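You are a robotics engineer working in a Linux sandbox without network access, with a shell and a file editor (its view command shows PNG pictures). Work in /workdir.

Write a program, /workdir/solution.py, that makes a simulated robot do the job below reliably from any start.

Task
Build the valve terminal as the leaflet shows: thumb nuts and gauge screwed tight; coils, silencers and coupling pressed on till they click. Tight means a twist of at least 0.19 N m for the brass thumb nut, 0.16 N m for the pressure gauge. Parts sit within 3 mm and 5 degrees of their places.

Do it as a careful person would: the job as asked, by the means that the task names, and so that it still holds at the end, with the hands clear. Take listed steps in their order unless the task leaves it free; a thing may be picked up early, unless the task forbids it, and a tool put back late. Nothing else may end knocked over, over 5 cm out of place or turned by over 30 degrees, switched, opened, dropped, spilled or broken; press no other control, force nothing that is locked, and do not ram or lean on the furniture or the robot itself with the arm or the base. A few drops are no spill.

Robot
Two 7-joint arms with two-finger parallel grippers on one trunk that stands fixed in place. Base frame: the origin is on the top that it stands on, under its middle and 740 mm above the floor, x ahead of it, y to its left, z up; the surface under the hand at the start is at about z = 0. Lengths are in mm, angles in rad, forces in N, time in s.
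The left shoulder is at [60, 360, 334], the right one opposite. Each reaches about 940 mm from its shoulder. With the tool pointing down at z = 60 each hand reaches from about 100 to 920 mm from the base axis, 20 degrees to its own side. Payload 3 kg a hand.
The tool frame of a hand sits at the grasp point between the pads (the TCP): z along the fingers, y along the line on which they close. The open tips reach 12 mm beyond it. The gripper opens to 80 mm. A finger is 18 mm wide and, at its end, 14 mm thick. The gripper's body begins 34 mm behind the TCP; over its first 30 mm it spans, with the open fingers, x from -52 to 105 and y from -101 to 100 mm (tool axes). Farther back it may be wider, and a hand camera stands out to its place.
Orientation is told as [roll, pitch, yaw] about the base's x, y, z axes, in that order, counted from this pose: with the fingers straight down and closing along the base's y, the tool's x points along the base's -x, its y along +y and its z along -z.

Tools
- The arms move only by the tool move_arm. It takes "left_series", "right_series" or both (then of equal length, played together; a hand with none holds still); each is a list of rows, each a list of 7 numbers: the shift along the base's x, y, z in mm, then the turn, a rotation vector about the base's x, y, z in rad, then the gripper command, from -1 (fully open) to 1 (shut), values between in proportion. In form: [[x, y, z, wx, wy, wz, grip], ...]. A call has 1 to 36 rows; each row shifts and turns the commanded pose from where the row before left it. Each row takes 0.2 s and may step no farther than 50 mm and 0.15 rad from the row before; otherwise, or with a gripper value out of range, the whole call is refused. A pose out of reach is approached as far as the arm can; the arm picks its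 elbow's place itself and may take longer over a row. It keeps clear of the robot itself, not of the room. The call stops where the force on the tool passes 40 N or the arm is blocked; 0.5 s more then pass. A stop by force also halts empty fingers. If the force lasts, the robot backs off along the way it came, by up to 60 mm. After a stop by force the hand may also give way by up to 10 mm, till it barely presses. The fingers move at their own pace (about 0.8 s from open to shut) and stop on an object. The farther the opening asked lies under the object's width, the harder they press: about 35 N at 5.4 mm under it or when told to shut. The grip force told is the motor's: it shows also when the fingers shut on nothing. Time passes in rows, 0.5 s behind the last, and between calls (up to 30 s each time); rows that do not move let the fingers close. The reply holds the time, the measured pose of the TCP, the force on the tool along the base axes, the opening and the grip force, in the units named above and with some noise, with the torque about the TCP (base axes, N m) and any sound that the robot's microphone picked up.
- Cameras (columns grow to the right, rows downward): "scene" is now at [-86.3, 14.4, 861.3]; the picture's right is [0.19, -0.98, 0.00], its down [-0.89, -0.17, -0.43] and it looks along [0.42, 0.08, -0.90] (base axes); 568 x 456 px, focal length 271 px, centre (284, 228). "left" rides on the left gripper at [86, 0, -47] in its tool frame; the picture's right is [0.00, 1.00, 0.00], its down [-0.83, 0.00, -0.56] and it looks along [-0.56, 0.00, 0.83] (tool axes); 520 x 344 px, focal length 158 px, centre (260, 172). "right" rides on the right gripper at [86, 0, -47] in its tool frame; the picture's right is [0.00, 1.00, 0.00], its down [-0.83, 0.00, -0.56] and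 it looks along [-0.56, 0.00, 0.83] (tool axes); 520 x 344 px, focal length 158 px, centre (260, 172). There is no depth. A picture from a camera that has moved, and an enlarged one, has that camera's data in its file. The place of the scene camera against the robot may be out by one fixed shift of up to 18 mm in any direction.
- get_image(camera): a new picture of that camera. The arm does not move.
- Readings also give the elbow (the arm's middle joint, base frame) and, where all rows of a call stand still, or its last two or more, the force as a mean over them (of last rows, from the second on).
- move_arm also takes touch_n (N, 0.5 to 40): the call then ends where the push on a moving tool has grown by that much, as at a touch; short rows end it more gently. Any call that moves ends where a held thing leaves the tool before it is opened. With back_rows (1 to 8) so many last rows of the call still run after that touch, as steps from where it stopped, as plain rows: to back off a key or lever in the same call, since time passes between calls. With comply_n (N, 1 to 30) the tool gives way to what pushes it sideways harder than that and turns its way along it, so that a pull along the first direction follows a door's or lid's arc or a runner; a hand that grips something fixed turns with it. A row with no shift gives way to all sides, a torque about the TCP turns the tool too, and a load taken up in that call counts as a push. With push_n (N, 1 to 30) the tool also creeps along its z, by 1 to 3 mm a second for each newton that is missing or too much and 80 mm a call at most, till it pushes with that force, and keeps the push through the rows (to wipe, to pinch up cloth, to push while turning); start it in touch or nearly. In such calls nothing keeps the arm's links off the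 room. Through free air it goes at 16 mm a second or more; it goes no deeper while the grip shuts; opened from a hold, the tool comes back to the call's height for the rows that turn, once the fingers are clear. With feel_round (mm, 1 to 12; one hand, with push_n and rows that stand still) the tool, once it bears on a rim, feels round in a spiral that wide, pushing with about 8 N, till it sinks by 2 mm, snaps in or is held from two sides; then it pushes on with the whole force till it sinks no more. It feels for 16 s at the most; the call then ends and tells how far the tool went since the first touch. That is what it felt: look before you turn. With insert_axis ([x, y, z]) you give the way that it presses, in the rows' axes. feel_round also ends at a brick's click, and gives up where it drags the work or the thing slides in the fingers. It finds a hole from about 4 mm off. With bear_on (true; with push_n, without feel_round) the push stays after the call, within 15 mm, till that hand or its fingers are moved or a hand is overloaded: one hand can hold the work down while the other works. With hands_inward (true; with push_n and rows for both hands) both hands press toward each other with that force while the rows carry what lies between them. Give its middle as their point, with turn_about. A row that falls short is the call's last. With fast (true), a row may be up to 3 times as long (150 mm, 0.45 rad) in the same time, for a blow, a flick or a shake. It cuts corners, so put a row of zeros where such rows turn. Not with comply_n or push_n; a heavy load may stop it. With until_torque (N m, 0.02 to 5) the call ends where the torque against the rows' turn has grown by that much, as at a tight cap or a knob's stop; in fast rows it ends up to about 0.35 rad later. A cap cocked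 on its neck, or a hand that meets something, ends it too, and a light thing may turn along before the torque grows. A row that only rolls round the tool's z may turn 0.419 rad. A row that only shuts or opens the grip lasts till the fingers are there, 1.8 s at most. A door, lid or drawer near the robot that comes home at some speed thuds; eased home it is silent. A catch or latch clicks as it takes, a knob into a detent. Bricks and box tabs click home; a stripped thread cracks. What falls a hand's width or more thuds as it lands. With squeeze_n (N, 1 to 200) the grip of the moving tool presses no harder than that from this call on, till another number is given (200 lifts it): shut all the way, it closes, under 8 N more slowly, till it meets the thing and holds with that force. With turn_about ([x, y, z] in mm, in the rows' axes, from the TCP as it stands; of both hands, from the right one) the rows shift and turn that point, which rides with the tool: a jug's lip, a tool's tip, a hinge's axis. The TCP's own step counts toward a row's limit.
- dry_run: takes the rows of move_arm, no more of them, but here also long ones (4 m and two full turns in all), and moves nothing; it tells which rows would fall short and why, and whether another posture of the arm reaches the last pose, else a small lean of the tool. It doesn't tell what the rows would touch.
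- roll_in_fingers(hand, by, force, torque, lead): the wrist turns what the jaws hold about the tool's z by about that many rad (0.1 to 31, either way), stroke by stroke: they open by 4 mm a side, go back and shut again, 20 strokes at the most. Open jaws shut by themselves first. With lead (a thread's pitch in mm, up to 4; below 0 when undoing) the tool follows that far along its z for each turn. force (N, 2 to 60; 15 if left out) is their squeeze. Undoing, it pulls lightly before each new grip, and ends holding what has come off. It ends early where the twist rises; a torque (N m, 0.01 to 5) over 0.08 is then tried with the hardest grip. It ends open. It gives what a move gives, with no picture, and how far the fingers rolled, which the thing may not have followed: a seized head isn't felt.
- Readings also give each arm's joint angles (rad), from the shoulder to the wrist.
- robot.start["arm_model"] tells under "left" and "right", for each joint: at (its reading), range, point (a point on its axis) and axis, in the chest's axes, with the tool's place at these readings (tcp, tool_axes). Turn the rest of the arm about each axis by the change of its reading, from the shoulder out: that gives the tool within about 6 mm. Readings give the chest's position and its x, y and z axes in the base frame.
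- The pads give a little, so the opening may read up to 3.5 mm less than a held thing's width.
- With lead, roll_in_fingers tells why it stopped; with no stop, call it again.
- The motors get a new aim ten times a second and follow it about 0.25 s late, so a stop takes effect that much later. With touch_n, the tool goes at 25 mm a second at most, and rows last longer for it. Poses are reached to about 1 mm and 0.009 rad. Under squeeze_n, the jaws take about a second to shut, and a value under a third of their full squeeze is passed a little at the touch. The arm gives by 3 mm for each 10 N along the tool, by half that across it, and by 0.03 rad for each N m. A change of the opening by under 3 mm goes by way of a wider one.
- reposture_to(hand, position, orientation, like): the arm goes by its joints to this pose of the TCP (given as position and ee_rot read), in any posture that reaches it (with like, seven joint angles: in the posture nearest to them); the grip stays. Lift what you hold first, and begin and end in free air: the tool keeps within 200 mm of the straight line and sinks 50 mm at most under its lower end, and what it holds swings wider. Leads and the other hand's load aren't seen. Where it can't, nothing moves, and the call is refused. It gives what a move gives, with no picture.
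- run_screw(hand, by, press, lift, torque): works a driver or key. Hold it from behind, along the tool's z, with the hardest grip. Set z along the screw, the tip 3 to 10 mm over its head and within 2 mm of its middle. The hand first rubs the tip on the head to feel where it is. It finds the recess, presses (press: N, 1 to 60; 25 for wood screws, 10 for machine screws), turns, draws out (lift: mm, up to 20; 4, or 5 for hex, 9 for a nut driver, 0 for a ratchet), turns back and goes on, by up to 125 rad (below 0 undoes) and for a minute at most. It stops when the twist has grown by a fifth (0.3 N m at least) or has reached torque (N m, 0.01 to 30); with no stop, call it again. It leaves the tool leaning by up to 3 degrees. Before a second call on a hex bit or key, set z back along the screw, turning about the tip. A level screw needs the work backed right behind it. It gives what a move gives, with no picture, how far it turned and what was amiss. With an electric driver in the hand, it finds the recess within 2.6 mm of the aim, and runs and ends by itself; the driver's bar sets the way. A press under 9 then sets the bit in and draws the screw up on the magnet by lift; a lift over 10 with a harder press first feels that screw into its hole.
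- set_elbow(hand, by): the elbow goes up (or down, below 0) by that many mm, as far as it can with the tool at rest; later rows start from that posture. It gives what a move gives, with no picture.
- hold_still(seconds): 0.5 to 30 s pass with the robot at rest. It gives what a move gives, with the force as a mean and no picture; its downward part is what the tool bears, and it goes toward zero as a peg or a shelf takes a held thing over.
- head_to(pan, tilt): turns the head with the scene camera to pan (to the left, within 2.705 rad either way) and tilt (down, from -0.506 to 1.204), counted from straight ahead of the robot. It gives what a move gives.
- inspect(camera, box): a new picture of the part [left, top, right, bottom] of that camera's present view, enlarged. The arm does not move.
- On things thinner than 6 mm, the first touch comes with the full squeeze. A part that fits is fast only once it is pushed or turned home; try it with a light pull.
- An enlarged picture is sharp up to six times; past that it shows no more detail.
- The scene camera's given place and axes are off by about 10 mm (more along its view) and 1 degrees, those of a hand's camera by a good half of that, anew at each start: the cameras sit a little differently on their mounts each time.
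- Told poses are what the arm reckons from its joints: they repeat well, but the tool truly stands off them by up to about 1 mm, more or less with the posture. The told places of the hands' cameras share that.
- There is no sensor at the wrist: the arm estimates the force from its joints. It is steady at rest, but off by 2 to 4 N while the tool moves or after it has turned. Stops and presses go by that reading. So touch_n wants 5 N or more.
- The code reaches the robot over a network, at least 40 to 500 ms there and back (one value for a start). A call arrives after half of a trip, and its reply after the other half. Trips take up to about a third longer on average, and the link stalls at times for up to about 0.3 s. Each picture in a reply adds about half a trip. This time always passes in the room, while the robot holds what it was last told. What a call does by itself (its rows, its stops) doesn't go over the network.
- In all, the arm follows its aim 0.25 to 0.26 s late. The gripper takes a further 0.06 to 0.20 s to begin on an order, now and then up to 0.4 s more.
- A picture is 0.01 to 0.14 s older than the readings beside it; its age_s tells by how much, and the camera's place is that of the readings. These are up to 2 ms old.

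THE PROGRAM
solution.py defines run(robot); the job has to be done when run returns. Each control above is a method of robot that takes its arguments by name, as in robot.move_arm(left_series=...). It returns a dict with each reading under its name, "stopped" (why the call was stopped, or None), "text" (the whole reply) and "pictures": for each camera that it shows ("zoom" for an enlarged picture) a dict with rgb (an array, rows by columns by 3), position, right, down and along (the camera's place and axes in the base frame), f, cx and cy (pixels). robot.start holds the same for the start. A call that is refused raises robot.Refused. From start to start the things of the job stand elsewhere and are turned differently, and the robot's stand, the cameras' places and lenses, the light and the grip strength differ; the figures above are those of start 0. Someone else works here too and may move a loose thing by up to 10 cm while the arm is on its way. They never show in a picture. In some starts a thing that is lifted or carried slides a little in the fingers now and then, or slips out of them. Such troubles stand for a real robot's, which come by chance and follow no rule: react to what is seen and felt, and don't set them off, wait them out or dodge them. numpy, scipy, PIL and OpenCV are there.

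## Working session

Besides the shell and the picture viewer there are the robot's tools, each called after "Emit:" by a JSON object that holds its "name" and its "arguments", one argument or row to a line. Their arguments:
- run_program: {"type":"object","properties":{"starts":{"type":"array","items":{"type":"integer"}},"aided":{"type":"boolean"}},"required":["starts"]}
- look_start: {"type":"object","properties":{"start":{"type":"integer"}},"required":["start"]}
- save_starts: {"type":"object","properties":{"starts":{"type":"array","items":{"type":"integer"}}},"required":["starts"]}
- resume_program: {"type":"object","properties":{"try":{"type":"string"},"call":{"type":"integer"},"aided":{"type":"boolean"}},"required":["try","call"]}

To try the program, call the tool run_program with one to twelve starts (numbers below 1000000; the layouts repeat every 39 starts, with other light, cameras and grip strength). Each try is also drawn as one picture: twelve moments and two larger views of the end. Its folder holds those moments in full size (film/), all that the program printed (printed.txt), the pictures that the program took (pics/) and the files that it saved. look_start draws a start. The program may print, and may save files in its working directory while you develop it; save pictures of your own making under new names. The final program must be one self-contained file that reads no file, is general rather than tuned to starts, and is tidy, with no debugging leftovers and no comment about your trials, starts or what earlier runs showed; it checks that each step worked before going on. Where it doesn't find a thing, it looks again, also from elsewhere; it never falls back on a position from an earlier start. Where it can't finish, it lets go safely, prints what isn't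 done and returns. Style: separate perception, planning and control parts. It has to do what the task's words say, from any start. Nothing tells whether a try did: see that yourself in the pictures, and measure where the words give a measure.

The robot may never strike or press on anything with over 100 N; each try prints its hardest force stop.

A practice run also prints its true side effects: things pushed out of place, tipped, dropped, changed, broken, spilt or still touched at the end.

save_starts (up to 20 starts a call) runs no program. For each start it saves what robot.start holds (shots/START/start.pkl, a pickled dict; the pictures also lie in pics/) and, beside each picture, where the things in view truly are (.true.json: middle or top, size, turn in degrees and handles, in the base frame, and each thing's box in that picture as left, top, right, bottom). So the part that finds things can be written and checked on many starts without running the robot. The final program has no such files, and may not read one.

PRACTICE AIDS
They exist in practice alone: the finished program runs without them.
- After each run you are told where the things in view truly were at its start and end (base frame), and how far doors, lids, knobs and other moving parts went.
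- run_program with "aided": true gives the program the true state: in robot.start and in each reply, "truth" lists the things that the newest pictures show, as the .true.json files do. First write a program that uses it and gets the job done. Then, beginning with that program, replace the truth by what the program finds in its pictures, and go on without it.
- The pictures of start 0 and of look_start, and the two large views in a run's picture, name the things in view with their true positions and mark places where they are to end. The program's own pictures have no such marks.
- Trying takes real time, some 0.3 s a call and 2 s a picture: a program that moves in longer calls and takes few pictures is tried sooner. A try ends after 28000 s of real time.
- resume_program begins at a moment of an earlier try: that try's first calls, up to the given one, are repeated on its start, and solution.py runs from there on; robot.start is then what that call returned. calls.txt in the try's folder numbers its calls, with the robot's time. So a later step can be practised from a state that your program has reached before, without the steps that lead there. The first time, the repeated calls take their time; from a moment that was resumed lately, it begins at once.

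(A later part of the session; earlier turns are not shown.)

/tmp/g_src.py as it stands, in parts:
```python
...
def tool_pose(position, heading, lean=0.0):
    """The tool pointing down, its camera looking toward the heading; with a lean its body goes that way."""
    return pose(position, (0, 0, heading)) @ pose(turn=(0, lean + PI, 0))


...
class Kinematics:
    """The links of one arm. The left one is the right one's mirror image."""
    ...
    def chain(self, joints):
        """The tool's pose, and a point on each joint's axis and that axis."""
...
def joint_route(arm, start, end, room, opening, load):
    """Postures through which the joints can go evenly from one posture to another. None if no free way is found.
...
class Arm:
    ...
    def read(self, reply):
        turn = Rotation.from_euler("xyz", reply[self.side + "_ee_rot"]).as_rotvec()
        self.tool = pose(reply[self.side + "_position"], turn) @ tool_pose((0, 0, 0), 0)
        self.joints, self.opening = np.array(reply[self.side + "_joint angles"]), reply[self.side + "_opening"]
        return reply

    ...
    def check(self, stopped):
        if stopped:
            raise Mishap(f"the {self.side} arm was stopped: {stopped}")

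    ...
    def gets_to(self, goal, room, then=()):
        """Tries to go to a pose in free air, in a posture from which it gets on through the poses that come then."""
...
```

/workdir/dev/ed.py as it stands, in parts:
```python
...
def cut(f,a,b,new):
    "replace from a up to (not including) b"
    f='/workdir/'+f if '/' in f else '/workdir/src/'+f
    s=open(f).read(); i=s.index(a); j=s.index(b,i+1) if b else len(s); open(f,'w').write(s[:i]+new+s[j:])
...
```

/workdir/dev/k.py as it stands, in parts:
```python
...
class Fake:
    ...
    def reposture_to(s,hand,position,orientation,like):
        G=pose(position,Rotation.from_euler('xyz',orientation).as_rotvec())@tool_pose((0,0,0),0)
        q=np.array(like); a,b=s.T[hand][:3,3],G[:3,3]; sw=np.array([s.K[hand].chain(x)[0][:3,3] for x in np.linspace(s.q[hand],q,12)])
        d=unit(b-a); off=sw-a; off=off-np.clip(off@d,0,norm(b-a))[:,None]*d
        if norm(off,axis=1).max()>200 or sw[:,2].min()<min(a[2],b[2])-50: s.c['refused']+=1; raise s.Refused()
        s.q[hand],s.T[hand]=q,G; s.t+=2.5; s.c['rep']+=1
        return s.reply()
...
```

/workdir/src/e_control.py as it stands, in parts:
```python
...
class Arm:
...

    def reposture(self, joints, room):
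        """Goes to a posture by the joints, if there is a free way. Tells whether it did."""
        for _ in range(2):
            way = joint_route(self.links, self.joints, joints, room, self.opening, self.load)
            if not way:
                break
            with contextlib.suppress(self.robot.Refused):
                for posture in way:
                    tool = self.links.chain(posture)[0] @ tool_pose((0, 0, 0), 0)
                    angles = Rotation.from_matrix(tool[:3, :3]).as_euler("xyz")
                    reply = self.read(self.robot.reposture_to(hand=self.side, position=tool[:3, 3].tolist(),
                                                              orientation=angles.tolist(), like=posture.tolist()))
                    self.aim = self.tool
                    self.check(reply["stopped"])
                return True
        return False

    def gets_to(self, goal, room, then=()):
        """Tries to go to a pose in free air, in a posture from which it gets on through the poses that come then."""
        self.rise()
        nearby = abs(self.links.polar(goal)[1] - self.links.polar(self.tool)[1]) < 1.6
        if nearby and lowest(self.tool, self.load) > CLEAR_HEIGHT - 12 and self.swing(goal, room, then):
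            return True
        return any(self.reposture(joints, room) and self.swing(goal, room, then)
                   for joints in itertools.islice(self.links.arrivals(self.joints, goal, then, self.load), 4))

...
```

```bash
cd /workdir; cat dev/s.sh; cat dev/foot.py; sed -n '/#84 /,/#102 /p' runs/022_start48/out.txt | cut -c1-330
```

```text
#!/bin/bash
# shorten log lines
sed -e 's/TRUE-est/TE/g; s/stopped in row/ST/; s/; the commanded pose is now the measured one//; s/until_torque/ut/; s/ (\(left\|right\) hand)//; s/ q $//; s/ q  / /' | cut -c1-${1:-200}

# ---- dev footer ----
import sys as _sys, time as _time, pickle as _pickle, traceback as _tb, os as _os
np.set_printoptions(precision=3, suppress=True, linewidth=200)
def _d(t):
    if t is None: return 'None'
    return f'{t.kind.name.split()[-1]}({t.pose[0,3]:.1f},{t.pose[1,3]:.1f},{t.pose[2,3]:.1f} y{np.degrees(bearing(t.pose[:3,0])):.1f} t{np.degrees(t.tilt()):.1f} m{t.match:.2f})'
def _t(T):
    return 'None' if T is None else f'[{T[0,3]:.1f},{T[1,3]:.1f},{T[2,3]:.1f} h{np.degrees(wrapped(heading_of(T))):.0f} l{-np.degrees(np.arctan2(T[2,0],-T[2,2])):.0f}]'
class _Proxy:
    def __init__(s, r, n=0): s._r, s.n, s.start, s.Refused, s.t, s.truth = r, n, r.start, r.Refused, 0, None
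    limit, h = 1e9, 'right'
    def __getattr__(s, name):
        if name.startswith('_'): raise AttributeError(name)
        f = getattr(s._r, name)
        def g(**k):
            s.n += 1
            opts = {a: (len(b) if a.endswith('series') else np.round(b, 2).tolist() if isinstance(b, (list, float)) else b) for a, b in k.items() if a != 'insert_axis'}
            try: r = f(**k)
            except s.Refused as e:
                print(f'  #{s.n} {name} {opts} REFUSED {e}', flush=True); s.n -= 1; raise
            s.t = r.get('time_s', s.t)
            if s.t > s.limit: raise SystemError('dev limit')
            if r.get('truth'): s.truth = r['truth']
            h = s.h = k.get('hand') or ('left' if 'left_series' in k else 'right' if 'right_series' in k else s.h)
            if name == 'dry_run': print(f'  #{s.n} dry', 'ok' if 'every row' in r['text'] else r['text'][:330].replace('\n', ' '), flush=True)
            elif h + '_position' in r and name != 'head_to':
                extra = [l for l in r['text'].split('\n') if not l.startswith(('left_', 'right_', 'chest', 'head pan', 'time_s', 'left joints', 'right joints', 'stops so'))]
                print(f'  #{s.n} t{s.t:.0f}', '' if name == 'move_arm' else name, str(opts).replace("'", '').replace('_series', ''), r[h + '_position'], r[h + '_ee_rot'], 'F', r[h + '_force'], 'T', r[h + '_wrist_torque'][2], 'o', r[h + '_opening'], 'q', np.round(r[h + '_joint angles'], 1).tolist() if name != 'move_arm' or len(k[h + '_series']) > 8 else '', *extra, flush=True)
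            else: print(f'  #{s.n} {name}', *opts.values(), flush=True)
            return r
        return g
def _wrap(owner, name, show):
    f = owner[name] if isinstance(owner, dict) else getattr(owner, name)
    def g(*a, **k):
        t = _time.process_time(); r = f(*a, **k); t = _time.process_time() - t
        if not (name in ('plan', 'drag') and not a[-2 if name == 'plan' else -1]): print(f'{name}:', show(r, *a), f'cpu{t:.1f}' if t > .5 else '', flush=True); return r
    owner.__setitem__(name, g) if isinstance(owner, dict) else setattr(owner, name, g)
_wrap(Bench, 'take_stock', lambda r, *a: _dump('stock', *a) + ' '.join(_d(t) for t in r))
_wrap(Planner, 'plan', lambda r, s, step, things, *a: f'{step.part.name} of {len(things)}: ' + (f'{r.side} cost {r.cost:.1f} {_d(r.thing)} {_t(r.pick.tool)} w{r.grasp.width} o{r.pick.opening} c{r.pick.cost:.1f}' if r else 'None'))
def _true(kind, p):
    T = [t for t in (_R[0].truth or []) if 'centre' in t and kind.name.split()[-1] in t['name']]
    if not T: return ''
    t = min(T, key=lambda t: norm(np.array(t['centre']) - p))
    return f"TRUE-est {np.round(np.array(t['centre']) - p, 1)} y{t['yaw']} t{t['tilt']}"
_wrap(globals(), 'fit_load', lambda r, v, t, l: _dump('load', v, t, l) + f'{_d(l)} -> {_d(r)} ' + _true(l.kind, carried(t, r.middle)))
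_wrap(globals(), 'calibrate', lambda r, v, *a: f'{np.r_[difference(np.eye(4), r[0])]} {r[1][:2,3]} {bearing(r[1][:3,0]):.4f} agree {r[2]:.2f}/{len(v)}')
_wrap(globals(), 'find_manifold', lambda r, *a: _d(r))
_wrap(globals(), 'find_leaflet', lambda r, *a: _d(r))
_wrap(globals(), 'fit_seated', lambda r, v, t, o: _dump('seated', v, t, o) + f'{_d(t)} -> {_d(r)} ' + _true(t.kind, t.middle))
_wrap(Planner, 'drag', lambda r, *a: f'{r.side} {_t(r.pick.tool)} {r.drag}' if r else 'None')
_wrap(Planner, 'stroke', lambda r, *a: f'{r.side} {_t(r.tool)} o{r.opening} a{r.angle:.1f} c{r.cost:.1f}' if r else 'None')
_fit = fit_pose
def fit_pose(*a, **k):
    r = _fit(*a, **k); who = _sys._getframe(1).f_code.co_name
    if who not in ('best_fit', '<listcomp>', 'fit_load', 'fit_seated'): print(f'fit[{who}]: {_d(a[1])} -> {_d(r)}', _dump(who, a, k, r), _true(r.kind, r.middle), flush=True)
    return r
class _Pickler(_pickle.Pickler):
    def persistent_id(s, o):
        if isinstance(o, _Proxy): return 'robot'
        if isinstance(o, (Kind, type)):
            for n, v in globals().items():
                if v is o: return n
    def reducer_override(s, o):
        return (View, o._args) if isinstance(o, View) else NotImplemented
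_vi = View.__init__
def _v(s, *a): _vi(s, *a); s._args = a
View.__init__ = _v
_R, LIMIT = [None], 260
def _dump(name, *a):
    if not _R[0]: return ''
    with open(f'd_{_R[0].n}_{name}.pkl', 'wb') as f: _Pickler(f).dump(a)
    return ''
def _restore(path, robot):
    class U(_pickle.Unpickler):
        def persistent_load(s, n): return robot if n == 'robot' else globals()[n]
    return U(open(path, 'rb')).load()
_persist = Job.persist
def _p(s, action, *a):
    if not s.bench or action.__name__ == '<lambda>': return _persist(s, action, *a)
    print(f'== {action.__name__} {len(s.bench.seated)} {a[0].part.name if a and isinstance(a[0], Step) else ""} call {s.robot.n} t{s.robot.t:.0f}', flush=True)
    with open(f'state_{s.robot.n}.pkl', 'wb') as f: _Pickler(f).dump(s.__dict__)
    s.robot.limit = s.robot.t + LIMIT if s.robot.t else 1e9
    return _persist(s, action, *a)
Job.persist = _p
_run = run
def run(robot):
    out = _sys.stdout; _sys.stdout = open('out.txt', 'w'); t = _time.time()
    robot = _R[0] = _Proxy(robot, RESUME[1] if RESUME else 0); robot.t = robot.start.get('time_s', 0)
    if RESUME:
        def init(s, r):
            s.__dict__.update(_restore(f'/workdir/runs/{RESUME[0]}/state_{RESUME[1]}.pkl', r))
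        Job.__init__, Job.prepare = init, lambda s: True
    try: (globals().get('experiment') or _run)(robot)
    except Exception: print(_tb.format_exc()); print(_tb.format_exc()[-600:], file=out)
    print(f'END t{robot.t:.0f} real {_time.time() - t:.0f} cpu {_time.process_time():.0f}', flush=True)
    _sys.stdout = out
  #84 t134  {left: 4, touch_n: 8} [285.3, 248.9, 19.3] [0.0, 0.002, 1.445] F [0.3, -1.6, 0.0] T 0.15 o 73.9 q 
  #85 t134  {left: 1, touch_n: 8} [285.3, 249.0, 19.5] [0.0, 0.002, 1.445] F [0.4, -0.2, 0.2] T -0.02 o 73.9 q 
  #86 t135  {left: 1, touch_n: 8} [285.0, 250.1, 19.4] [0.0, 0.002, 1.445] F [-1.6, -0.4, 0.8] T -0.01 o 73.9 q 
  #87 t137  {left: 1} [285.0, 249.9, 19.5] [0.0, 0.002, 1.445] F [-1.6, -0.4, 2.2] T -0.01 o 55.5 q 
  #88 t139  {left: 5} [284.9, 250.0, 113.4] [0.0, 0.0, 1.443] F [-3.6, -1.4, 0.0] T 0.07 o 55.5 q 
  #89 t142 reposture_to {hand: left, position: [405.29, 232.75, 109.12], orientation: [-0.23, -0.21, 0.48], like: [-0.17, 0.13, 0.79, 2.71, 1.8, -0.17, -0.76]} [405.7, 233.2, 109.6] [-0.23, -0.208, 0.476] F [-1.2, 1.2, 2.4] T -0.15 o 55.5 q [-0.2, 0.1, 0.8, 2.7, 1.8, -0.2, -0.7]
  #90 reposture_to {'hand': 'left', 'position': [418.88, 142.76, 119.91], 'orientation': [-0.12, -0.27, -0.58], 'like': [0.27, 0.06, 0.39, 2.74, 0.9, 0.1, -0.82]} REFUSED it found no way there; nothing moved
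  #90 reposture_to {'hand': 'left', 'position': [418.11, 142.88, 119.52], 'orientation': [-0.12, -0.27, -0.58], 'like': [0.25, 0.06, 0.4, 2.75, 0.89, 0.1, -0.81]} REFUSED it found no way there; nothing moved
  #90 reposture_to {'hand': 'left', 'position': [417.49, 139.27, 122.68], 'orientation': [-0.14, -0.27, -0.57], 'like': [-0.03, 0.06, 0.69, 2.75, 0.89, 0.1, -0.81]} REFUSED it found no way there; nothing moved
  #90 reposture_to {'hand': 'left', 'position': [417.49, 139.27, 122.68], 'orientation': [-0.14, -0.27, -0.57], 'like': [-0.03, 0.06, 0.69, 2.75, 0.89, 0.1, -0.81]} REFUSED it found no way there; nothing moved
  #90 reposture_to {'hand': 'left', 'position': [419.78, 146.57, 118.56], 'orientation': [-0.1, -0.26, -0.58], 'like': [0.54, 0.06, 0.12, 2.75, 0.88, 0.1, -0.81]} REFUSED it found no way there; nothing moved
  #90 reposture_to {'hand': 'left', 'position': [419.78, 146.57, 118.56], 'orientation': [-0.1, -0.26, -0.58], 'like': [0.54, 0.06, 0.12, 2.75, 0.88, 0.1, -0.81]} REFUSED it found no way there; nothing moved
  #90 reposture_to {'hand': 'left', 'position': [418.85, 134.95, 129.26], 'orientation': [-0.15, -0.29, -0.56], 'like': [-0.38, 0.06, 1.04, 2.75, 0.89, 0.1, -0.81]} REFUSED it found no way there; nothing moved
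  #90 reposture_to {'hand': 'left', 'position': [418.85, 134.95, 129.26], 'orientation': [-0.15, -0.29, -0.56], 'like': [-0.38, 0.06, 1.04, 2.75, 0.89, 0.1, -0.81]} REFUSED it found no way there; nothing moved
trying again: the left arm finds no way to [356. 116. 114.]
  #90 t146  {left: 2} [405.7, 232.9, 126.7] [-0.23, -0.208, 0.476] F [-0.1, -0.2, 1.0] T -0.18 o 55.5 q 
  #91 t149 reposture_to {hand: left, position: [441.12, 171.1, 106.25], orientation: [-0.37, -0.05, 0.47], like: [-0.0, 0.16, 0.6, 2.65, 1.41, 0.05, -0.36]} [441.1, 171.3, 106.8] [-0.378, -0.051, 0.469] F [-1.7, 1.2, 3.8] T -0.15 o 55.5 q [-0.0, 0.2, 0.6, 2.6, 1.4, 0.1, -0.4]
  #92 t152 reposture_to {hand: left, position: [413.31, 127.39, 110.97], orientation: [-0.24, 0.2, 0.46], like: [0.71, 0.1, -0.12, 2.65, 0.84, 0.41, 0.29]} [413.9, 127.1, 110.7] [-0.243, 0.199, 0.463] F [0.6, -0.3, 1.4] T -0.13 o 55.5 q [0.7, 0.1, -0.1, 2.6, 0.8, 0.4, 0.3]
  #93 t154 reposture_to {hand: left, position: [357.22, 147.79, 121.53], orientation: [0.19, 0.26, 0.62], like: [1.42, 0.03, -0.85, 2.65, 0.28, 0.77, 0.94]} [357.5, 147.8, 121.4] [0.185, 0.264, 0.626] F [-0.2, 0.2, 2.7] T -0.13 o 55.5 q [1.3, 0.0, -0.8, 2.6, 0.3, 0.8, 0.9]
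  #94 t156 reposture_to {hand: left, position: [356.12, 116.5, 113.59], orientation: [0.0, 0.0, 1.57], like: [2.3, 0.22, -1.49, 2.75, 0.55, 0.43, 1.87]} [357.0, 117.0, 113.9] [0.002, -0.002, 1.564] F [-1.9, -0.4, -0.3] T 0.06 o 55.5 q [2.3, 0.2, -1.5, 2.7, 0.6, 0.4, 1.8]
  #95 dry ok
  #96 t157  {left: 1} [355.7, 116.0, 113.5] [0.003, -0.002, 1.573] F [0.2, -1.5, -0.4] T 0.05 o 55.5 q 
  #97 t158  {left: 2} [355.7, 116.7, 66.2] [-0.003, 0.005, 1.572] F [-1.4, -0.1, -0.1] T 0.03 o 55.5 q 
  #98 inspect left [163, 185, 341, 303]
fit_load: plate(0.4,0.0,9.6 y90.0 t180.0 m1.00) -> plate(0.6,-0.1,9.6 y90.0 t180.0 m0.84) TRUE-est [ 0.2 -0.   0.4] y-90.0 t1 
  #99 t160  {left: 1} [355.3, 116.4, 54.4] [-0.005, 0.005, 1.572] F [-2.0, -0.4, -0.8] T 0.17 o 55.5 q 
  #100 t161  {left: 1} [355.9, 116.6, 54.5] [-0.003, 0.005, 1.572] F [-2.4, -0.9, -0.8] T 0.24 o 55.5 q 
  #101 t164  {left: 12, push_n: 8, comply_n: 3} [354.1, 116.1, 43.3] [0.0, 0.014, 1.581] F [-1.4, -1.1, 1.1] T 0.21 o 55.5 q [1.7, 0.4, -0.8, 2.7, 1.1, 0.3, 1.5]
  #102 t166  {left: 7, push_n: 8, comply_n: 3} [354.6, 116.0, 40.5] [0.002, 0.012, 1.574] F [-1.2, -2.6, 5.3] T -0.02 o 55.5 q 
```

```bash
cd /workdir; cat build.py; cat > dev/x5.py <<'E'
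def experiment(robot):
    K=Kinematics('left'); q0=np.array(robot.start['left_joint angles'])
    def hop(q,like=True,tag=''):
        tool=K.chain(q)[0]@tool_pose((0,0,0),0); ang=Rotation.from_matrix(tool[:3,:3]).as_euler('xyz')
        print(tag,end=' ')
        try:
            r=robot.reposture_to(hand='left',position=tool[:3,3].tolist(),orientation=ang.tolist(),**({'like':list(q)} if like else {}))
            return True
        except robot.Refused: return False
    q1=np.array([0.27,0.06,0.39,2.74,0.9,0.1,-0.82])
    for f in (1,.9,.8,.7,.6,.5,.4,.3,.2):
        if hop(q0+f*(q1-q0),tag=f'direct {f}'): break
    for g in np.arange(f+.1,1.45,.1): hop(q0+g*(q1-q0),tag=f'step {g:.1f}')
    hop(q0,tag='back')
    up=np.array([0,-.4,0,0,0,0,0]); 
    hop(q0+up,tag='up'); hop(q1+up,tag='q1 up'); hop(q0+up,tag='up')
    sw=np.array([-1.2,0,0,0,0,0,0]); hop(q0+up+sw/2,tag='swing'); hop(q0+up+sw,tag='swing');  hop(q1+up+sw,tag='q1 swing')
E
python build.py dev dev/x5.py
```

```text
"""build.py final | dev [run call] [experiment file]"""
import sys,glob
s=''.join(open(f).read().rstrip('\n')+'\n\n\n' for f in sorted(glob.glob('/workdir/src/[a-f]_*.py'))).rstrip('\n')+'\n'
a=sys.argv[1:]
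if a[0]=='dev':
    s+=open('/workdir/dev/foot.py').read()+f'RESUME={(a[1],int(a[2])) if len(a)>2 else None}\n'
    if a[-1].endswith('.py'): s+=open(a[-1]).read()
compile(s,'solution.py','exec')
open('/workdir/solution.py','w').write(s); print(len(s.splitlines()),'lines')
2234 lines
```

Emit:
{"name": "resume_program", "arguments": {
  "try": "022_start48",
  "call": 89,
  "aided": true
}}

```text
start 48: the program ran to its end; ended at 157 s after 14 calls; force stops 0; side effects: vt seal0 is still touched; picture: runs/023_start48/film.png
truly, at the start (base frame, mm): seal plate middle [284.0, 250.0, 12.0], turned -97.0 degrees; solenoid valve middle [182.0, 68.0, 26.0], turned 161.0 degrees; seal plate middle [280.0, 310.0, 12.0], turned -75.0 degrees; solenoid valve middle [449.0, 412.0, 26.0], turned 95.0 degrees; seal plate middle [280.0, 360.0, 12.0], turned -90.0 degrees; blanking block middle [204.0, 302.0, 14.0], turned 36.0 degrees; seal plate middle [280.0, 416.0, 12.0], turned -90.0 degrees; solenoid valve middle [194.0, 186.0, 26.0], turned -99.0 degrees; clamp bar middle [390.0, -258.0, 4.0], turned -72.0 degrees; brass thumb nut middle [455.0, 226.0, 8.0], turned 42.0 degrees; brass thumb nut middle [169.0, -271.0, 8.0], turned -135.0 degrees; valve coil middle [384.0, 463.0, 14.0], turned -128.0 degrees; valve coil middle [239.0, 495.0, 14.0], turned 61.0 degrees; valve coil middle [424.0, 348.0, 14.0], turned -82.0 degrees; pressure gauge middle [123.0, -67.0, 17.0], turned -15.0 degrees; silencer middle [422.0, -87.0, 9.0], turned 91.0 degrees
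truly, at the end (base frame, mm): seal plate middle [429.0, 660.0, 291.0], turned -148.0 degrees; solenoid valve middle [182.0, 68.0, 26.0], turned 161.0 degrees; seal plate middle [280.0, 310.0, 12.0], turned -75.0 degrees; solenoid valve middle [449.0, 412.0, 26.0], turned 95.0 degrees; seal plate middle [280.0, 360.0, 12.0], turned -90.0 degrees; blanking block middle [204.0, 302.0, 14.0], turned 36.0 degrees; seal plate middle [280.0, 416.0, 12.0], turned -90.0 degrees; solenoid valve middle [194.0, 186.0, 26.0], turned -99.0 degrees; clamp bar middle [390.0, -258.0, 4.0], turned -72.0 degrees; brass thumb nut middle [455.0, 226.0, 8.0], turned 42.0 degrees; brass thumb nut middle [169.0, -271.0, 8.0], turned -135.0 degrees; valve coil middle [384.0, 463.0, 14.0], turned -128.0 degrees; valve coil middle [239.0, 495.0, 14.0], turned 61.0 degrees; valve coil middle [424.0, 348.0, 14.0], turned -82.0 degrees; pressure gauge middle [123.0, -67.0, 17.0], turned -15.0 degrees; silencer middle [422.0, -87.0, 9.0], turned 91.0 degrees
```

```bash
cd /workdir; cat > dev/r.sh <<'E'
#!/bin/bash
sed -e "s/'//g; s/reposture_to {hand: \([lr]\)[a-z]*, position: /RP \1 /; s/, orientation: [^]]*\], like://; s/F \[[^]]*\] T [-0-9.]* //; s/ it found no way there; nothing moved//; s/\(\.[0-9]\)[0-9]\([],]\)/\1\2/g" | /workdir/dev/s.sh ${1:-170}
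E
chmod +x dev/r.sh; sed -e "s/'//g; s/reposture_to {hand: \([lr]\)[a-z]*, position: /RP \1 /; s/, orientation: [^]]*\], like://; s/} .* q / q /" runs/023_start48/out.txt | cut -c1-160
```

```text
direct 1   #1 RP l [420.91, 140.48, 122.64] [0.27, 0.06, 0.39, 2.74, 0.9, 0.1, -0.82]} REFUSED it found no way there; nothing moved
direct 0.9   #1 t144 RP l [424.49, 148.61, 121.97] [0.22, 0.07, 0.43, 2.74, 0.99, 0.07, -0.81] q [0.2, 0.1, 0.5, 2.7, 1.0, 0.1, -0.8]
step 1.0   #2 t145 RP l [420.91, 140.48, 122.64] [0.27, 0.06, 0.39, 2.74, 0.9, 0.1, -0.82] q [0.2, 0.1, 0.5, 2.7, 0.9, 0.1, -0.8]
step 1.1   #3 t146 RP l [416.5, 133.09, 123.1] [0.32, 0.05, 0.35, 2.74, 0.81, 0.13, -0.83] q [0.2, 0.1, 0.4, 2.7, 0.8, 0.1, -0.8]
step 1.2   #4 t147 RP l [411.4, 126.54, 123.37] [0.36, 0.05, 0.3, 2.74, 0.73, 0.15, -0.84] q [0.2, 0.0, 0.4, 2.7, 0.7, 0.1, -0.8]
step 1.3   #5 t149 RP l [405.72, 120.89, 123.46] [0.41, 0.04, 0.26, 2.75, 0.64, 0.18, -0.84] q [0.2, 0.0, 0.4, 2.8, 0.6, 0.2, -0.8]
step 1.4   #6 t150 RP l [399.61, 116.21, 123.37] [0.46, 0.03, 0.22, 2.75, 0.55, 0.21, -0.85] q [0.2, 0.0, 0.4, 2.8, 0.5, 0.2, -0.8]
back   #7 RP l [405.53, 233.44, 109.53] [-0.19, 0.13, 0.82, 2.72, 1.77, -0.17, -0.74]} REFUSED it found no way there; nothing moved
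up   #7 RP l [466.93, 245.5, 249.78] [-0.19, -0.27, 0.82, 2.72, 1.77, -0.17, -0.74]} REFUSED it found no way there; nothing moved
q1 up   #7 t153 RP l [469.32, 127.08, 297.58] [0.27, -0.34, 0.39, 2.74, 0.9, 0.1, -0.82] q [0.3, -0.3, 0.3, 2.7, 0.9, 0.1, -0.8]
up   #8 RP l [466.93, 245.5, 249.78] [-0.19, -0.27, 0.82, 2.72, 1.77, -0.17, -0.74]} REFUSED it found no way there; nothing moved
swing   #8 RP l [460.5, 495.27, 249.78] [-0.79, -0.27, 0.82, 2.72, 1.77, -0.17, -0.74]} REFUSED it found no way there; nothing moved
swing   #8 RP l [314.17, 697.78, 249.78] [-1.39, -0.27, 0.82, 2.72, 1.77, -0.17, -0.74]} REFUSED it found no way there; nothing moved
q1 swing   #8 t156 RP l [425.41, 657.1, 297.58] [-0.93, -0.34, 0.39, 2.74, 0.9, 0.1, -0.82] q [-0.9, -0.3, 0.4, 2.7, 0.9, 0.1, -0.8]
END t156 real 21 cpu 1
```

```bash
cd /workdir/dev; cat ed.py; python - <<'E'
from ed import *
cut(E,'    def reposture(self, joints, room):','    def gets_to(','''    def hop(self, start, end, splits=3):
        """Goes by the joints from one posture to a near one, in ever shorter hops where the robot finds no way."""
        tool = self.links.chain(end)[0] @ tool_pose((0, 0, 0), 0)
        angles = Rotation.from_matrix(tool[:3, :3]).as_euler("xyz")
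        try:
            reply = self.read(self.robot.reposture_to(hand=self.side, position=tool[:3, 3].tolist(),
                                                      orientation=angles.tolist(), like=end.tolist()))
        except self.robot.Refused:
            middle = (start + end) / 2
            return splits > 0 and self.hop(start, middle, splits - 1) and self.hop(middle, end, splits - 1)
        self.aim = self.tool
        self.check(reply["stopped"])
        return True

    def reposture(self, joints, room):
        """Goes to a posture by the joints, if there is a free way. Tells whether it did."""
        for _ in range(2):
            way = joint_route(self.links, self.joints, joints, room, self.opening, self.load)
            if not way:
                break
            if all(map(self.hop, [self.joints, *way], way)):
                return True
        return False

''')
E
sed -i 's/_R, LIMIT = \[None\], 260/_R, LIMIT = [None], 520/' foot.py
cd ..; sed -n '/#1[0-9][0-9] /,$p' runs/022_start53/out.txt | awk '/== put_on 2/{f=1} f' | dev/r.sh 190 | head -90
```

```text
def sub(f,a,b,n=1):
    f='/workdir/'+f if '/' in f else '/workdir/src/'+f
    s=open(f).read(); assert s.count(a)>=1,(f,a); open(f,'w').write(s.replace(a,b) if n==0 else s.replace(a,b,n))
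def cut(f,a,b,new):
    "replace from a up to (not including) b"
    f='/workdir/'+f if '/' in f else '/workdir/src/'+f
    s=open(f).read(); i=s.index(a); j=s.index(b,i+1) if b else len(s); open(f,'w').write(s[:i]+new+s[j:])
A,B,C,D,E,F='a_geometry.py','b_things.py','c_perception.py','d_planning.py','e_control.py','f_job.py'
== put_on 2 seal plate call 136 t203
plan: seal plate of 2: right cost 7.3 plate(279.8,-139.6,10.0 y-179.5 t0.0 m0.86) [279.8,-139.6,19.5 h90 l0] w56 o74 c0.0 cpu0.8
  #137 dry ok
  #138 t206  {right: 7} [279.6, -139.8, 121.4] [0.138, 0.127, 1.595] o 74.1
  #139 inspect right [137, 101, 336, 233]
take_stock: plate(278.0,-198.8,10.0 y-175.8 t0.0 m0.87) plate(279.5,-141.0,10.0 y-179.8 t0.0 m0.92) cpu1.4
plan: seal plate of 1: right cost 7.1 plate(279.5,-141.0,10.0 y-179.8 t0.0 m0.92) [279.5,-141.0,19.5 h90 l0] w56 o74 c0.0 cpu0.5
  #140 t210  {right: 5} [279.6, -141.8, 35.9] [0.0, 0.042, 1.578] o 74.1
  #141 inspect right [175, 172, 335, 278]
fit[fetch]: plate(279.5,-141.0,10.0 y-179.8 t0.0 m0.92) -> plate(279.4,-141.2,9.9 y-179.9 t0.0 m0.96)  TE [-0.4  0.2  0.1] y-90.0 t0
fit[fetch]: plate(279.4,-141.2,9.9 y-179.9 t0.0 m0.96) -> plate(279.4,-141.0,9.8 y-179.8 t0.1 m0.94)  TE [-0.4 -0.   0.2] y-90.0 t0
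  #142 t211  {right: 1} [279.6, -141.0, 36.5] [0.058, 0.024, 1.579] o 74.1
  #143 t213  {right: 5, touch_n: 8} [279.4, -141.2, 18.1] [0.005, 0.012, 1.572] o 74.1
  #144 t214  {right: 1, touch_n: 8} [279.4, -141.4, 18.2] [0.005, 0.003, 1.572] o 74.1
  #145 t214  {right: 1, touch_n: 8} [279.4, -141.4, 18.1] [0.005, 0.003, 1.572] o 74.1
  #146 t215  {right: 1, touch_n: 8} [279.6, -141.6, 18.2] [0.005, 0.003, 1.572] o 74.1
  #147 t217  {right: 1} [279.5, -141.6, 18.1] [0.005, 0.003, 1.572] o 55.4
  #148 t219  {right: 5} [279.5, -141.5, 122.0] [0.136, 0.129, 1.594] o 55.4
  #149 dry ok
  #150 t226  {right: 26} [355.5, -421.9, 122.9] [-0.171, -0.035, -1.567] o 55.4 q [-2.5, 0.3, 2.2, 2.9, -0.5, 0.6, 1.8]
  #151 t228  {right: 2} [355.7, -422.1, 77.8] [-0.237, -0.024, -1.573] o 55.4
  #152 inspect right [166, 190, 347, 310]
fit_load: plate(-0.6,0.0,8.4 y90.0 t179.9 m1.00) -> plate(-0.8,-0.0,8.4 y90.1 t179.9 m0.52) TE [-0.2  0.   0.4] y90.0 t14 
  #153 t229  {right: 2} [355.5, -421.7, 53.3] [0.005, 0.007, -1.571] o 55.4
  #154 t232  {right: 12, push_n: 8, comply_n: 3} [362.7, -417.6, 48.3] [0.0, 0.004, -1.574] o 55.4 q [-2.7, -0.2, 2.8, 2.9, 0.8, 0.1, 0.8]
  #155 t235  {right: 9, push_n: 8, comply_n: 3} [362.7, -416.9, 48.2] [-0.005, 0.002, -1.576] o 55.4 q [-2.7, -0.2, 2.7, 2.9, 0.8, 0.1, 0.8]
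  #156 t244  {right: 6, push_n: 10, feel_round: 3} [359.3, -408.7, 48.5] [-0.005, 0.004, -1.597] o 55.4 the right tool went since the first touch: [-3.4, 8.1, 0.0]
trying again: the seal plate stays 12.1 mm short of its seat
  #157 t246  {right: 5} [359.1, -409.1, 112.3] [-0.005, 0.002, -1.595] o 55.4
  #158 dry ok
  #159 t249  {right: 8} [355.5, -421.0, 128.1] [-0.3, -0.079, -1.572] o 55.4
  #160 t250  {right: 3} [355.4, -421.0, 73.5] [-0.185, -0.018, -1.582] o 55.4
  #161 inspect right [167, 190, 347, 310]
fit_load: plate(-0.8,-0.0,8.4 y90.1 t179.9 m0.52) -> plate(-0.9,0.1,8.4 y90.1 t179.9 m0.60) TE [-0.3 -0.   0.8] y90.0 t11 
  #162 t252  {right: 2} [355.3, -420.2, 52.7] [-0.001, 0.005, -1.578] o 55.4
  #163 t253  {right: 1} [355.3, -420.2, 52.7] [-0.003, 0.007, -1.577] o 55.4
  #164 t254  {right: 1} [354.2, -420.2, 53.1] [-0.0, 0.007, -1.581] o 55.4
  #165 t254  {right: 1} [356.2, -420.3, 52.4] [-0.009, 0.007, -1.579] o 55.4
  #166 t257  {right: 11, push_n: 8, comply_n: 3} [362.7, -418.1, 48.4] [-0.009, 0.007, -1.581] o 55.4 q [-2.6, -0.2, 2.7, 2.9, 0.8, 0.1, 0.8]
  #167 t260  {right: 10, push_n: 8, comply_n: 3} [362.8, -417.9, 48.4] [-0.012, 0.007, -1.579] o 55.4 q [-2.6, -0.2, 2.6, 2.9, 0.8, 0.1, 0.8]
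  #168 t266  {right: 6, push_n: 10, feel_round: 3} [358.7, -411.2, 48.2] [0.0, 0.005, -1.613] o 55.4 the right tool went since the first touch: [-4.1, 6.7, -0.1]
trying again: the seal plate stays 11.8 mm short of its seat
  #169 t268  {right: 5} [359.0, -411.2, 112.0] [-0.009, 0.012, -1.615] o 55.4
trying again: there is no place to set the seal plate down
  #170 t269  {right: 1} [358.9, -411.0, 112.7] [-0.009, 0.012, -1.615] o 55.4
trying again: there is no place to set the seal plate down
  #171 t270  {right: 1} [359.2, -411.0, 113.6] [-0.009, 0.012, -1.613] o 55.4
trying again: there is no place to set the seal plate down
  #172 t271  {right: 1} [359.2, -411.0, 113.5] [-0.009, 0.012, -1.615] o 55.4
trying again: there is no place to set the seal plate down
  #173 t272  {right: 1} [359.2, -411.0, 113.6] [-0.009, 0.012, -1.615] o 55.4
trying again: there is no place to set the seal plate down
  #174 t272  {right: 1} [359.2, -411.0, 113.6] [-0.009, 0.012, -1.615] o 55.4
trying again: there is no place to set the seal plate down
  #175 t273  {right: 1} [359.2, -411.0, 113.6] [-0.009, 0.012, -1.615] o 55.4
trying again: there is no place to set the seal plate down
  #176 t274  {right: 1} [359.2, -411.0, 113.6] [-0.009, 0.012, -1.615] o 55.4
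trying again: there is no place to set the seal plate down
  #177 t275  {right: 1} [359.2, -411.0, 113.6] [-0.009, 0.012, -1.615] o 55.4
trying again: there is no place to set the seal plate down
  #178 t276  {right: 1} [359.2, -411.0, 113.6] [-0.009, 0.012, -1.615] o 55.4
trying again: there is no place to set the seal plate down
  #179 t277  {right: 1} [359.2, -411.0, 113.5] [-0.009, 0.012, -1.615] o 55.4
trying again: there is no place to set the seal plate down
  #180 t278  {right: 1} [359.2, -411.0, 113.6] [-0.009, 0.012, -1.613] o 55.4
trying again: there is no place to set the seal plate down
  #181 t278  {right: 1} [359.2, -411.0, 113.6] [-0.009, 0.012, -1.615] o 55.4
trying again: there is no place to set the seal plate down
  #182 t279  {right: 1} [359.2, -411.0, 113.6] [-0.009, 0.012, -1.615] o 55.4
trying again: there is no place to set the seal plate down
  #183 t280  {right: 1} [359.2, -411.0, 113.5] [-0.009, 0.012, -1.615] o 55.4
trying again: there is no place to set the seal plate down
  #184 t281  {right: 1} [359.2, -411.0, 113.6] [-0.009, 0.012, -1.615] o 55.4
trying again: there is no place to set the seal plate down
  #185 t282  {right: 1} [359.2, -411.0, 113.6] [-0.009, 0.012, -1.615] o 55.4
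trying again: there is no place to set the seal plate down
  #186 t283  {right: 1} [359.2, -411.0, 113.6] [-0.009, 0.012, -1.615] o 55.4
trying again: there is no place to set the seal plate down
  #187 t284  {right: 1} [359.2, -411.0, 113.6] [-0.009, 0.012, -1.615] o 55.4
giving up: too many attempts have failed
== withdraw 2  call 187 t284
trying again: there is no place to set the seal plate down
  #188 t285  {right: 1} [359.2, -411.0, 113.6] [-0.009, 0.012, -1.615] o 55.4
trying again: there is no place to set the seal plate down
  #189 t285  {right: 1} [359.2, -411.0, 113.6] [-0.009, 0.012, -1.615] o 55.4
trying again: there is no place to set the seal plate down
  #190 t286  {right: 1} [359.2, -411.0, 113.6] [-0.009, 0.012, -1.615] o 55.4
trying again: there is no place to set the seal plate down
  #191 t287  {right: 1} [359.2, -411.0, 113.6] [-0.009, 0.012, -1.615] o 55.4
trying again: there is no place to set the seal plate down
```

```bash
cd /workdir; grep -E '#(15[1-6]|16[2-8]) ' runs/022_start53/out.txt | cut -c1-150; cat > dev/t44.py <<'E'
import re,glob,sys,numpy as np
np.set_printoptions(precision=1,suppress=True,linewidth=200)
for f in sorted(glob.glob(f'/workdir/runs/{sys.argv[1]}*/out.txt')):
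    prev=None; out=[]; step=''
    for l in open(f):
        if l.startswith('=='): step=l.split()[2]
        if not re.match(r'  #\d+ t\d+  \{',l): continue
        v=[np.array(eval(x)) for x in re.findall(r'\[[-0-9., e]+\]',l)]
        if 'comply' in l and 'push' not in pl: out.append(f"{step}:{np.hypot(*(v[0]-prev)[:2]):.1f}")
        prev,pl=v[0],l
    print(f.split('/')[-2],*out)
E
python dev/t44.py 022
```

```text
  #151 t228  {right: 2} [355.7, -422.1, 77.8] [-0.237, -0.024, -1.573] F [6.2, 3.5, 3.0] T 0.13 o 55.4 q 
  #152 inspect right [166, 190, 347, 310]
  #153 t229  {right: 2} [355.5, -421.7, 53.3] [0.005, 0.007, -1.571] F [7.9, 4.1, 1.9] T 0.04 o 55.4 q 
  #154 t232  {right: 12, push_n: 8, comply_n: 3} [362.7, -417.6, 48.3] [0.0, 0.004, -1.574] F [2.1, 0.9, 3.0] T 0.04 o 55.4 q [-2.7, -0.2, 2.8, 2.9, 0
  #155 t235  {right: 9, push_n: 8, comply_n: 3} [362.7, -416.9, 48.2] [-0.005, 0.002, -1.576] F [0.8, 0.5, 8.4] T -0.08 o 55.4 q [-2.7, -0.2, 2.7, 2.9
  #156 t244  {right: 6, push_n: 10, feel_round: 3} [359.3, -408.7, 48.5] [-0.005, 0.004, -1.597] F [5.1, -0.3, 8.5] T -0.15 o 55.4 q  the right tool w
  #162 t252  {right: 2} [355.3, -420.2, 52.7] [-0.001, 0.005, -1.578] F [5.9, 2.9, 1.3] T -0.21 o 55.4 q 
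  #163 t253  {right: 1} [355.3, -420.2, 52.7] [-0.003, 0.007, -1.577] F [5.7, 3.1, 1.2] T -0.21 o 55.4 q 
  #164 t254  {right: 1} [354.2, -420.2, 53.1] [-0.01, 0.007, -1.581] F [6.0, 3.8, 2.4] T -0.14 o 55.4 q 
  #165 t254  {right: 1} [356.2, -420.3, 52.4] [-0.009, 0.007, -1.579] F [6.8, 2.6, 2.8] T -0.1 o 55.4 q 
  #166 t257  {right: 11, push_n: 8, comply_n: 3} [362.7, -418.1, 48.4] [-0.009, 0.007, -1.581] F [2.4, 2.6, 11.1] T -0.19 o 55.4 q [-2.6, -0.2, 2.7, 2
  #167 t260  {right: 10, push_n: 8, comply_n: 3} [362.8, -417.9, 48.4] [-0.012, 0.007, -1.579] F [0.4, -1.0, 8.9] T -0.28 o 55.4 q [-2.6, -0.2, 2.6, 2
  #168 t266  {right: 6, push_n: 10, feel_round: 3} [358.7, -411.2, 48.2] [0.0, 0.005, -1.613] F [3.0, 1.2, 12.1] T -0.31 o 55.4 q  the right tool went
022_start43 0:1.0 1:0.5 2:1.0 3:0.6 4:0.9 5:0.8 6:0.5 7:0.9 8:0.4 9:0.5
022_start44 0:0.6 1:1.4
022_start48 0:1.9 1:1.9 2:0.8 3:10.2 3:0.8 4:4.3 4:2.3 5:0.7 6:3.1 6:0.6 7:0.7 8:0.1 9:1.0 10:1.1 11:0.5 12:0.1 13:3.5 14:1.5 15:0.3 16:0.1 17:2.8
022_start49 0:0.9 1:0.8 2:0.6 3:0.5 4:0.6 5:0.9 6:0.4 7:0.4 8:1.9 9:1.0 10:0.6 11:0.3 12:0.5
022_start53 0:0.3 1:0.3 2:8.3 2:6.9
022_start54 0:0.8 1:1.4 2:0.9 3:1.6 4:0.8 5:2.7
```

```bash
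cd /workdir; cat > dev/t45.py <<'E'
import re,glob,sys,numpy as np
np.set_printoptions(precision=1,suppress=True,linewidth=200)
R=[]
for f in sorted(glob.glob(f'/workdir/runs/02[0-9]*/out.txt')):
    for l in open(f):
        if not re.match(r'  #\d+ t\d+ ',l) or ' q [' not in l or 'push' in l or 'stopped' in l or 'torque' in l or 'touch' in l: continue
        l2=l[l.index('}'):]
        v=[np.array(eval(x)) for x in re.findall(r'\[[-0-9., e]+\]',l2)]
        if v[0][2]>95: R.append((f.split('/')[-2],l.split()[0],v[0],v[2],v[3]))
Q=np.array([r[4] for r in R]); F=np.array([np.linalg.norm(r[3][:2]) for r in R])
for q in np.arange(2.3,3.05,.1):
    m=abs(Q[:,3]-q)<.01
    if m.any(): print(round(q,1),m.sum(),np.percentile(F[m],[50,90,100]))
for r,f in zip(R,F):
    if f>5 or r[4][3]>2.85: print(*r)
E
python dev/t45.py | head -70
```

```text
2.3 92 [ 1.7  5.6 12.9]
2.4 155 [ 2.5  7.3 14. ]
2.5 105 [1.7 4.3 7.2]
2.6 90 [1.5 4.1 8. ]
2.7 84 [2.2 4.7 7.3]
2.8 54 [2.  5.6 7. ]
2.9 32 [2.2 4.5 7. ]
022_start43 #197 [228.9 147.  123.9] [ 1.5 -3.2 -2.4] [ 0.1 -0.3  0.9  2.9  0.2  0.8 -0.8]
022_start43 #234 [ 305.1 -164.6  119.3] [-2.6  5.   8.6] [ 0.6  0.7  0.7  1.8  2.6 -0.5 -0. ]
022_start43 #313 [335.2 266.6 130.9] [ 1.1 -2.2 -0.9] [-0.1 -0.2  0.4  2.9  0.1  0.7 -0.7]
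022_start43 #351 [-233.2  697.6  324.9] [2.  5.2 4.6] [-2.5 -0.3  0.2  2.4  0.1  1.  -0. ]
022_start43 #354 [ 394.5 -389.3  118.6] [0.  0.3 0.6] [-0.1 -0.1 -0.   2.9 -0.   0.4 -1.6]
022_start43 #443 [-496.2  157.8  391.3] [1.8 4.7 4. ] [-1.6 -0.5 -1.5  1.8 -0.9  1.4 -0.5]
022_start43 #460 [-231.9  698.8  324.2] [1.7 5.3 3.7] [-2.5 -0.3  0.2  2.4  0.1  1.  -0. ]
022_start43 #465 [  86.4 -218.8  132.2] [ 2.8  1.3 -2.2] [ 1.2 -0.  -0.1  2.9  0.2  1.3  0.1]
022_start43 #477 [-16.2 799.4 421.6] [-1.   5.6  2. ] [-1.8 -0.4  0.1  2.3 -0.1  1.2  0.1]
022_start43 #490 [200.1 800.4 367.4] [-0.3  5.1  2.9] [-1.7 -0.3  0.3  2.3  0.3  1.1 -0.2]
022_start43 #496 [  83.4 -212.1  132.1] [ 2.2  0.3 -1.5] [ 0.6 -0.1  0.7  2.9  0.2  1.3 -0. ]
022_start43 #512 [-147.5  788.6  417.5] [0.6 5.1 1.7] [-1.7 -0.2 -0.2  2.1 -0.3  1.4 -0.5]
022_start44 #81 [565.1 386.2 255.7] [-2.1 -5.1  4.7] [-0.7 -0.1  0.8  2.5  1.7  0.1  0.1]
022_start44 #148 [449.9  21.1 184.6] [ 4.4  4.  -4.2] [ 0.1  0.1  0.6  2.5 -0.2  0.3 -0.3]
022_start44 #149 [426.7 -19.1 206.1] [ 7.2  4.  -8.8] [ 0.5  0.1  0.3  2.4 -1.   0.4 -0.5]
022_start44 #150 [377.8 111.7 118.6] [ 6.4  2.5 -3.2] [ 1.   0.1 -0.6  2.6 -1.9 -0.  -0.4]
022_start44 #151 [229.7 321.6 118.7] [ 6.5  2.5 -6.3] [ 1.7  0.2 -1.6  2.8 -2.8 -0.5 -0.2]
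022_start44 #155 [348.4 157.7 113.2] [ 5.6  4.5 -7.4] [ 1.5  0.1 -1.1  2.7 -2.2 -0.2 -0.4]
022_start44 #156 [414.1  33.1 163.4] [ 5.5  5.2 -7.8] [ 1.3  0.1 -0.6  2.6 -1.4  0.2 -0.8]
022_start44 #157 [383.2 -50.2 211.6] [ 6.9  4.3 -6.1] [ 1.4  0.  -0.5  2.4 -0.6  0.5 -1. ]
022_start48 #110 [281.8 362.  123.1] [ 1.7 -1.2  3. ] [ 2.2  0.2 -2.3  2.9 -2.7 -0.3  1.1]
022_start48 #176 [281.8 310.8 122. ] [-2.  -1.3 -5.6] [-1.9  0.3  2.1  2.9  2.7 -0.3 -0.7]
022_start48 #186 [426.8 229.5 121.5] [5.2 1.7 3.7] [-0.9  0.2  1.4  2.7  1.7 -0.1 -1.1]
022_start48 #189 [495.   47.5 171.6] [6.3 1.6 4.5] [ 0.   0.2  0.6  2.4  0.4  0.3 -0.7]
022_start48 #190 [497.4  42.1 248.9] [6.5 3.7 7. ] [ 0.5  0.   0.1  2.3 -0.3  0.7 -0.5]
022_start48 #191 [354.8 -14.5 115.2] [6.5 2.1 6.1] [ 0.8  0.2  0.1  2.5 -0.   0.5 -0.6]
022_start48 #237 [448.2 413.2 131.5] [-5.1 -1.2 -6.2] [ 0.4 -0.  -0.6  2.8 -0.1  0.4  1.6]
022_start48 #249 [356.4 114.8 130. ] [5.3 2.2 3.5] [ 1.  -0.1 -0.3  2.8 -0.   0.4 -0.9]
022_start48 #313 [417.3 551.9 117. ] [5.  2.7 4.3] [ 0.3  0.1 -0.9  2.7 -1.7  0.1 -0.5]
022_start48 #325 [397.9 178.  132.1] [6.2 1.5 4.4] [ 1.3  0.2 -1.1  2.7 -1.6 -0.3 -0.5]
022_start48 #326 [274.9 241.9 126.9] [5.5 2.3 4.1] [ 2.   0.2 -1.8  2.8 -2.4 -0.4 -0.7]
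022_start48 #330 [273.3 281.4 163.6] [ 5.3 -0.1  2.2] [ 1.  -0.2 -0.6  2.8 -0.2  1.3 -0.2]
022_start48 #331 [206.2 300.4 117.9] [5.  1.4 1.2] [ 1.3 -0.1 -0.6  2.9 -0.3  1.2 -0.1]
022_start48 #386 [196.3 186.6 137.2] [3.2 1.7 3.5] [-1.3  0.3  2.3  2.9  2.5 -0.4 -3.2]
022_start48 #413 [408.8 738.3 336.8] [-5.  -2.5 -4.3] [-1.3 -0.2  0.4  2.4  0.2  0.8 -0.1]
022_start48 #414 [-13.4 852.6 385.7] [-6.8 -2.8 -5.3] [-2.3 -0.4  0.5  2.4  0.4  0.8  0.1]
022_start48 #415 [-232.9  698.1  324.4] [-5.4 -4.4 -4.1] [-2.5 -0.3  0.2  2.4  0.1  1.  -0. ]
022_start48 #418 [ 416.8 -347.9  115.7] [-2.6  2.5  7.1] [-0.  -0.1  0.1  2.9  0.   0.4 -1.8]
022_start48 #495 [ 289.9 -250.1  114.4] [  4.2  -4.9 -12.7] [-1.2  0.2  1.8  2.8  2.5 -0.3  0.1]
022_start48 #496 [ 269.3 -270.1  126. ] [  4.6  -3.9 -11.7] [-1.2  0.3  1.7  2.8  2.6 -0.5 -0. ]
022_start48 #498 [ 398.2 -272.8  110.9] [  3.5  -5.  -10.1] [-0.6  0.3  1.2  2.8  1.7 -0.4 -0. ]
022_start48 #509 [ 211.3 -234.2  121. ] [-0.7 -1.5 -0.6] [ 2.4  0.3 -1.8  2.9 -2.6 -0.5 -0.9]
022_start48 #518 [ 140.8 -846.3  313.2] [ 5.  -3.5 -8.1] [-1.9 -0.3  0.6  2.5 -0.8  0.6 -0.4]
022_start48 #519 [-233.4 -697.8  324.7] [  5.4  -4.8 -11.7] [-2.5 -0.3  0.2  2.4  0.1  1.  -0. ]
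022_start48 #520 [ 96.2 859.3 322.5] [-6.  -2.7 -5. ] [-1.7 -0.2  0.1  2.3  0.1  0.9 -0.4]
022_start48 #521 [474.4 722.7 318. ] [-4.5 -2.2 -1.4] [-0.7 -0.1 -0.   2.3  0.1  0.7 -0.6]
022_start48 #550 [244.5 786.5 506.3] [-6.5 -1.4 -2.9] [-1.7 -0.4  0.7  2.  -0.4  1.4 -0.6]
022_start48 #551 [-232.4  698.4  324.1] [-6.4 -3.8 -5.7] [-2.5 -0.3  0.2  2.4  0.1  1.  -0. ]
022_start48 #552 [  72.  -746.1  245.6] [ 4.  -4.1 -9.7] [-1.8 -0.2  0.3  2.5  0.1  1.1 -0. ]
022_start48 #553 [ 279.2 -582.3  183.3] [ 3.  -4.3 -7.7] [-1.  -0.2  0.2  2.6  0.   1.2 -0. ]
022_start48 #555 [ 171.1 -270.4  119.8] [ 3.8 -2.5 -3.8] [ 0.4 -0.   0.4  2.9 -0.   1.3 -0. ]
022_start48 #652 [  85.  -917.5  380.5] [  4.1  -3.5 -10.9] [-1.9 -0.1  0.5  2.2 -0.5  0.9 -0.2]
022_start48 #653 [-233.  -697.7  324.7] [  3.6  -4.2 -13.3] [-2.5 -0.3  0.2  2.4  0.1  1.  -0. ]
022_start48 #654 [ 81.7 793.7 250.4] [-6.6 -2.9 -4.1] [-1.7 -0.2  0.2  2.5  0.1  0.8 -0. ]
022_start48 #655 [357.5 635.7 182.1] [-4.6 -2.9 -2.9] [-0.8 -0.2  0.1  2.7  0.   0.6  0. ]
022_start48 #678 [385.9 461.4 124.8] [-0.2 -0.1  2.3] [-0.2 -0.1 -0.2  2.9 -0.   0.4 -0. ]
022_start48 #709 [240.  493.7 148.9] [1.9 3.1 4.8] [-0.9 -0.3  0.2  2.9  0.2  1.1 -2.1]
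022_start48 #714 [336.9 558.2 114.7] [ 0.8 -0.2  1.9] [-1.8 -1.   1.6  2.9  1.9  0.9 -2.2]
022_start48 #715 [306.2 596.8 113.7] [-2.8 -1.4  1.5] [-2.  -0.5  1.6  2.9  2.3  0.3 -1.4]
022_start48 #742 [126.2 -67.  138. ] [7.1 3.7 4.2] [ 1.1  0.   0.3  2.6 -0.   0.5  0.1]
022_start48 #800 [287.9  81.  129.7] [ 1.9 -1.  -2.4] [ 0.7 -0.1  0.2  2.9  0.   0.4  0.9]
022_start48 #814 [  -3.2 -825.5  325.9] [  3.5  -4.3 -10.4] [-1.7 -0.3  0.   2.4 -0.1  0.9 -0. ]
022_start48 #860 [276.7 -44.3 135.8] [ 5.9  0.7 -5.4] [ 0.2 -0.1  1.   2.9 -2.2  0.8 -0.2]
```

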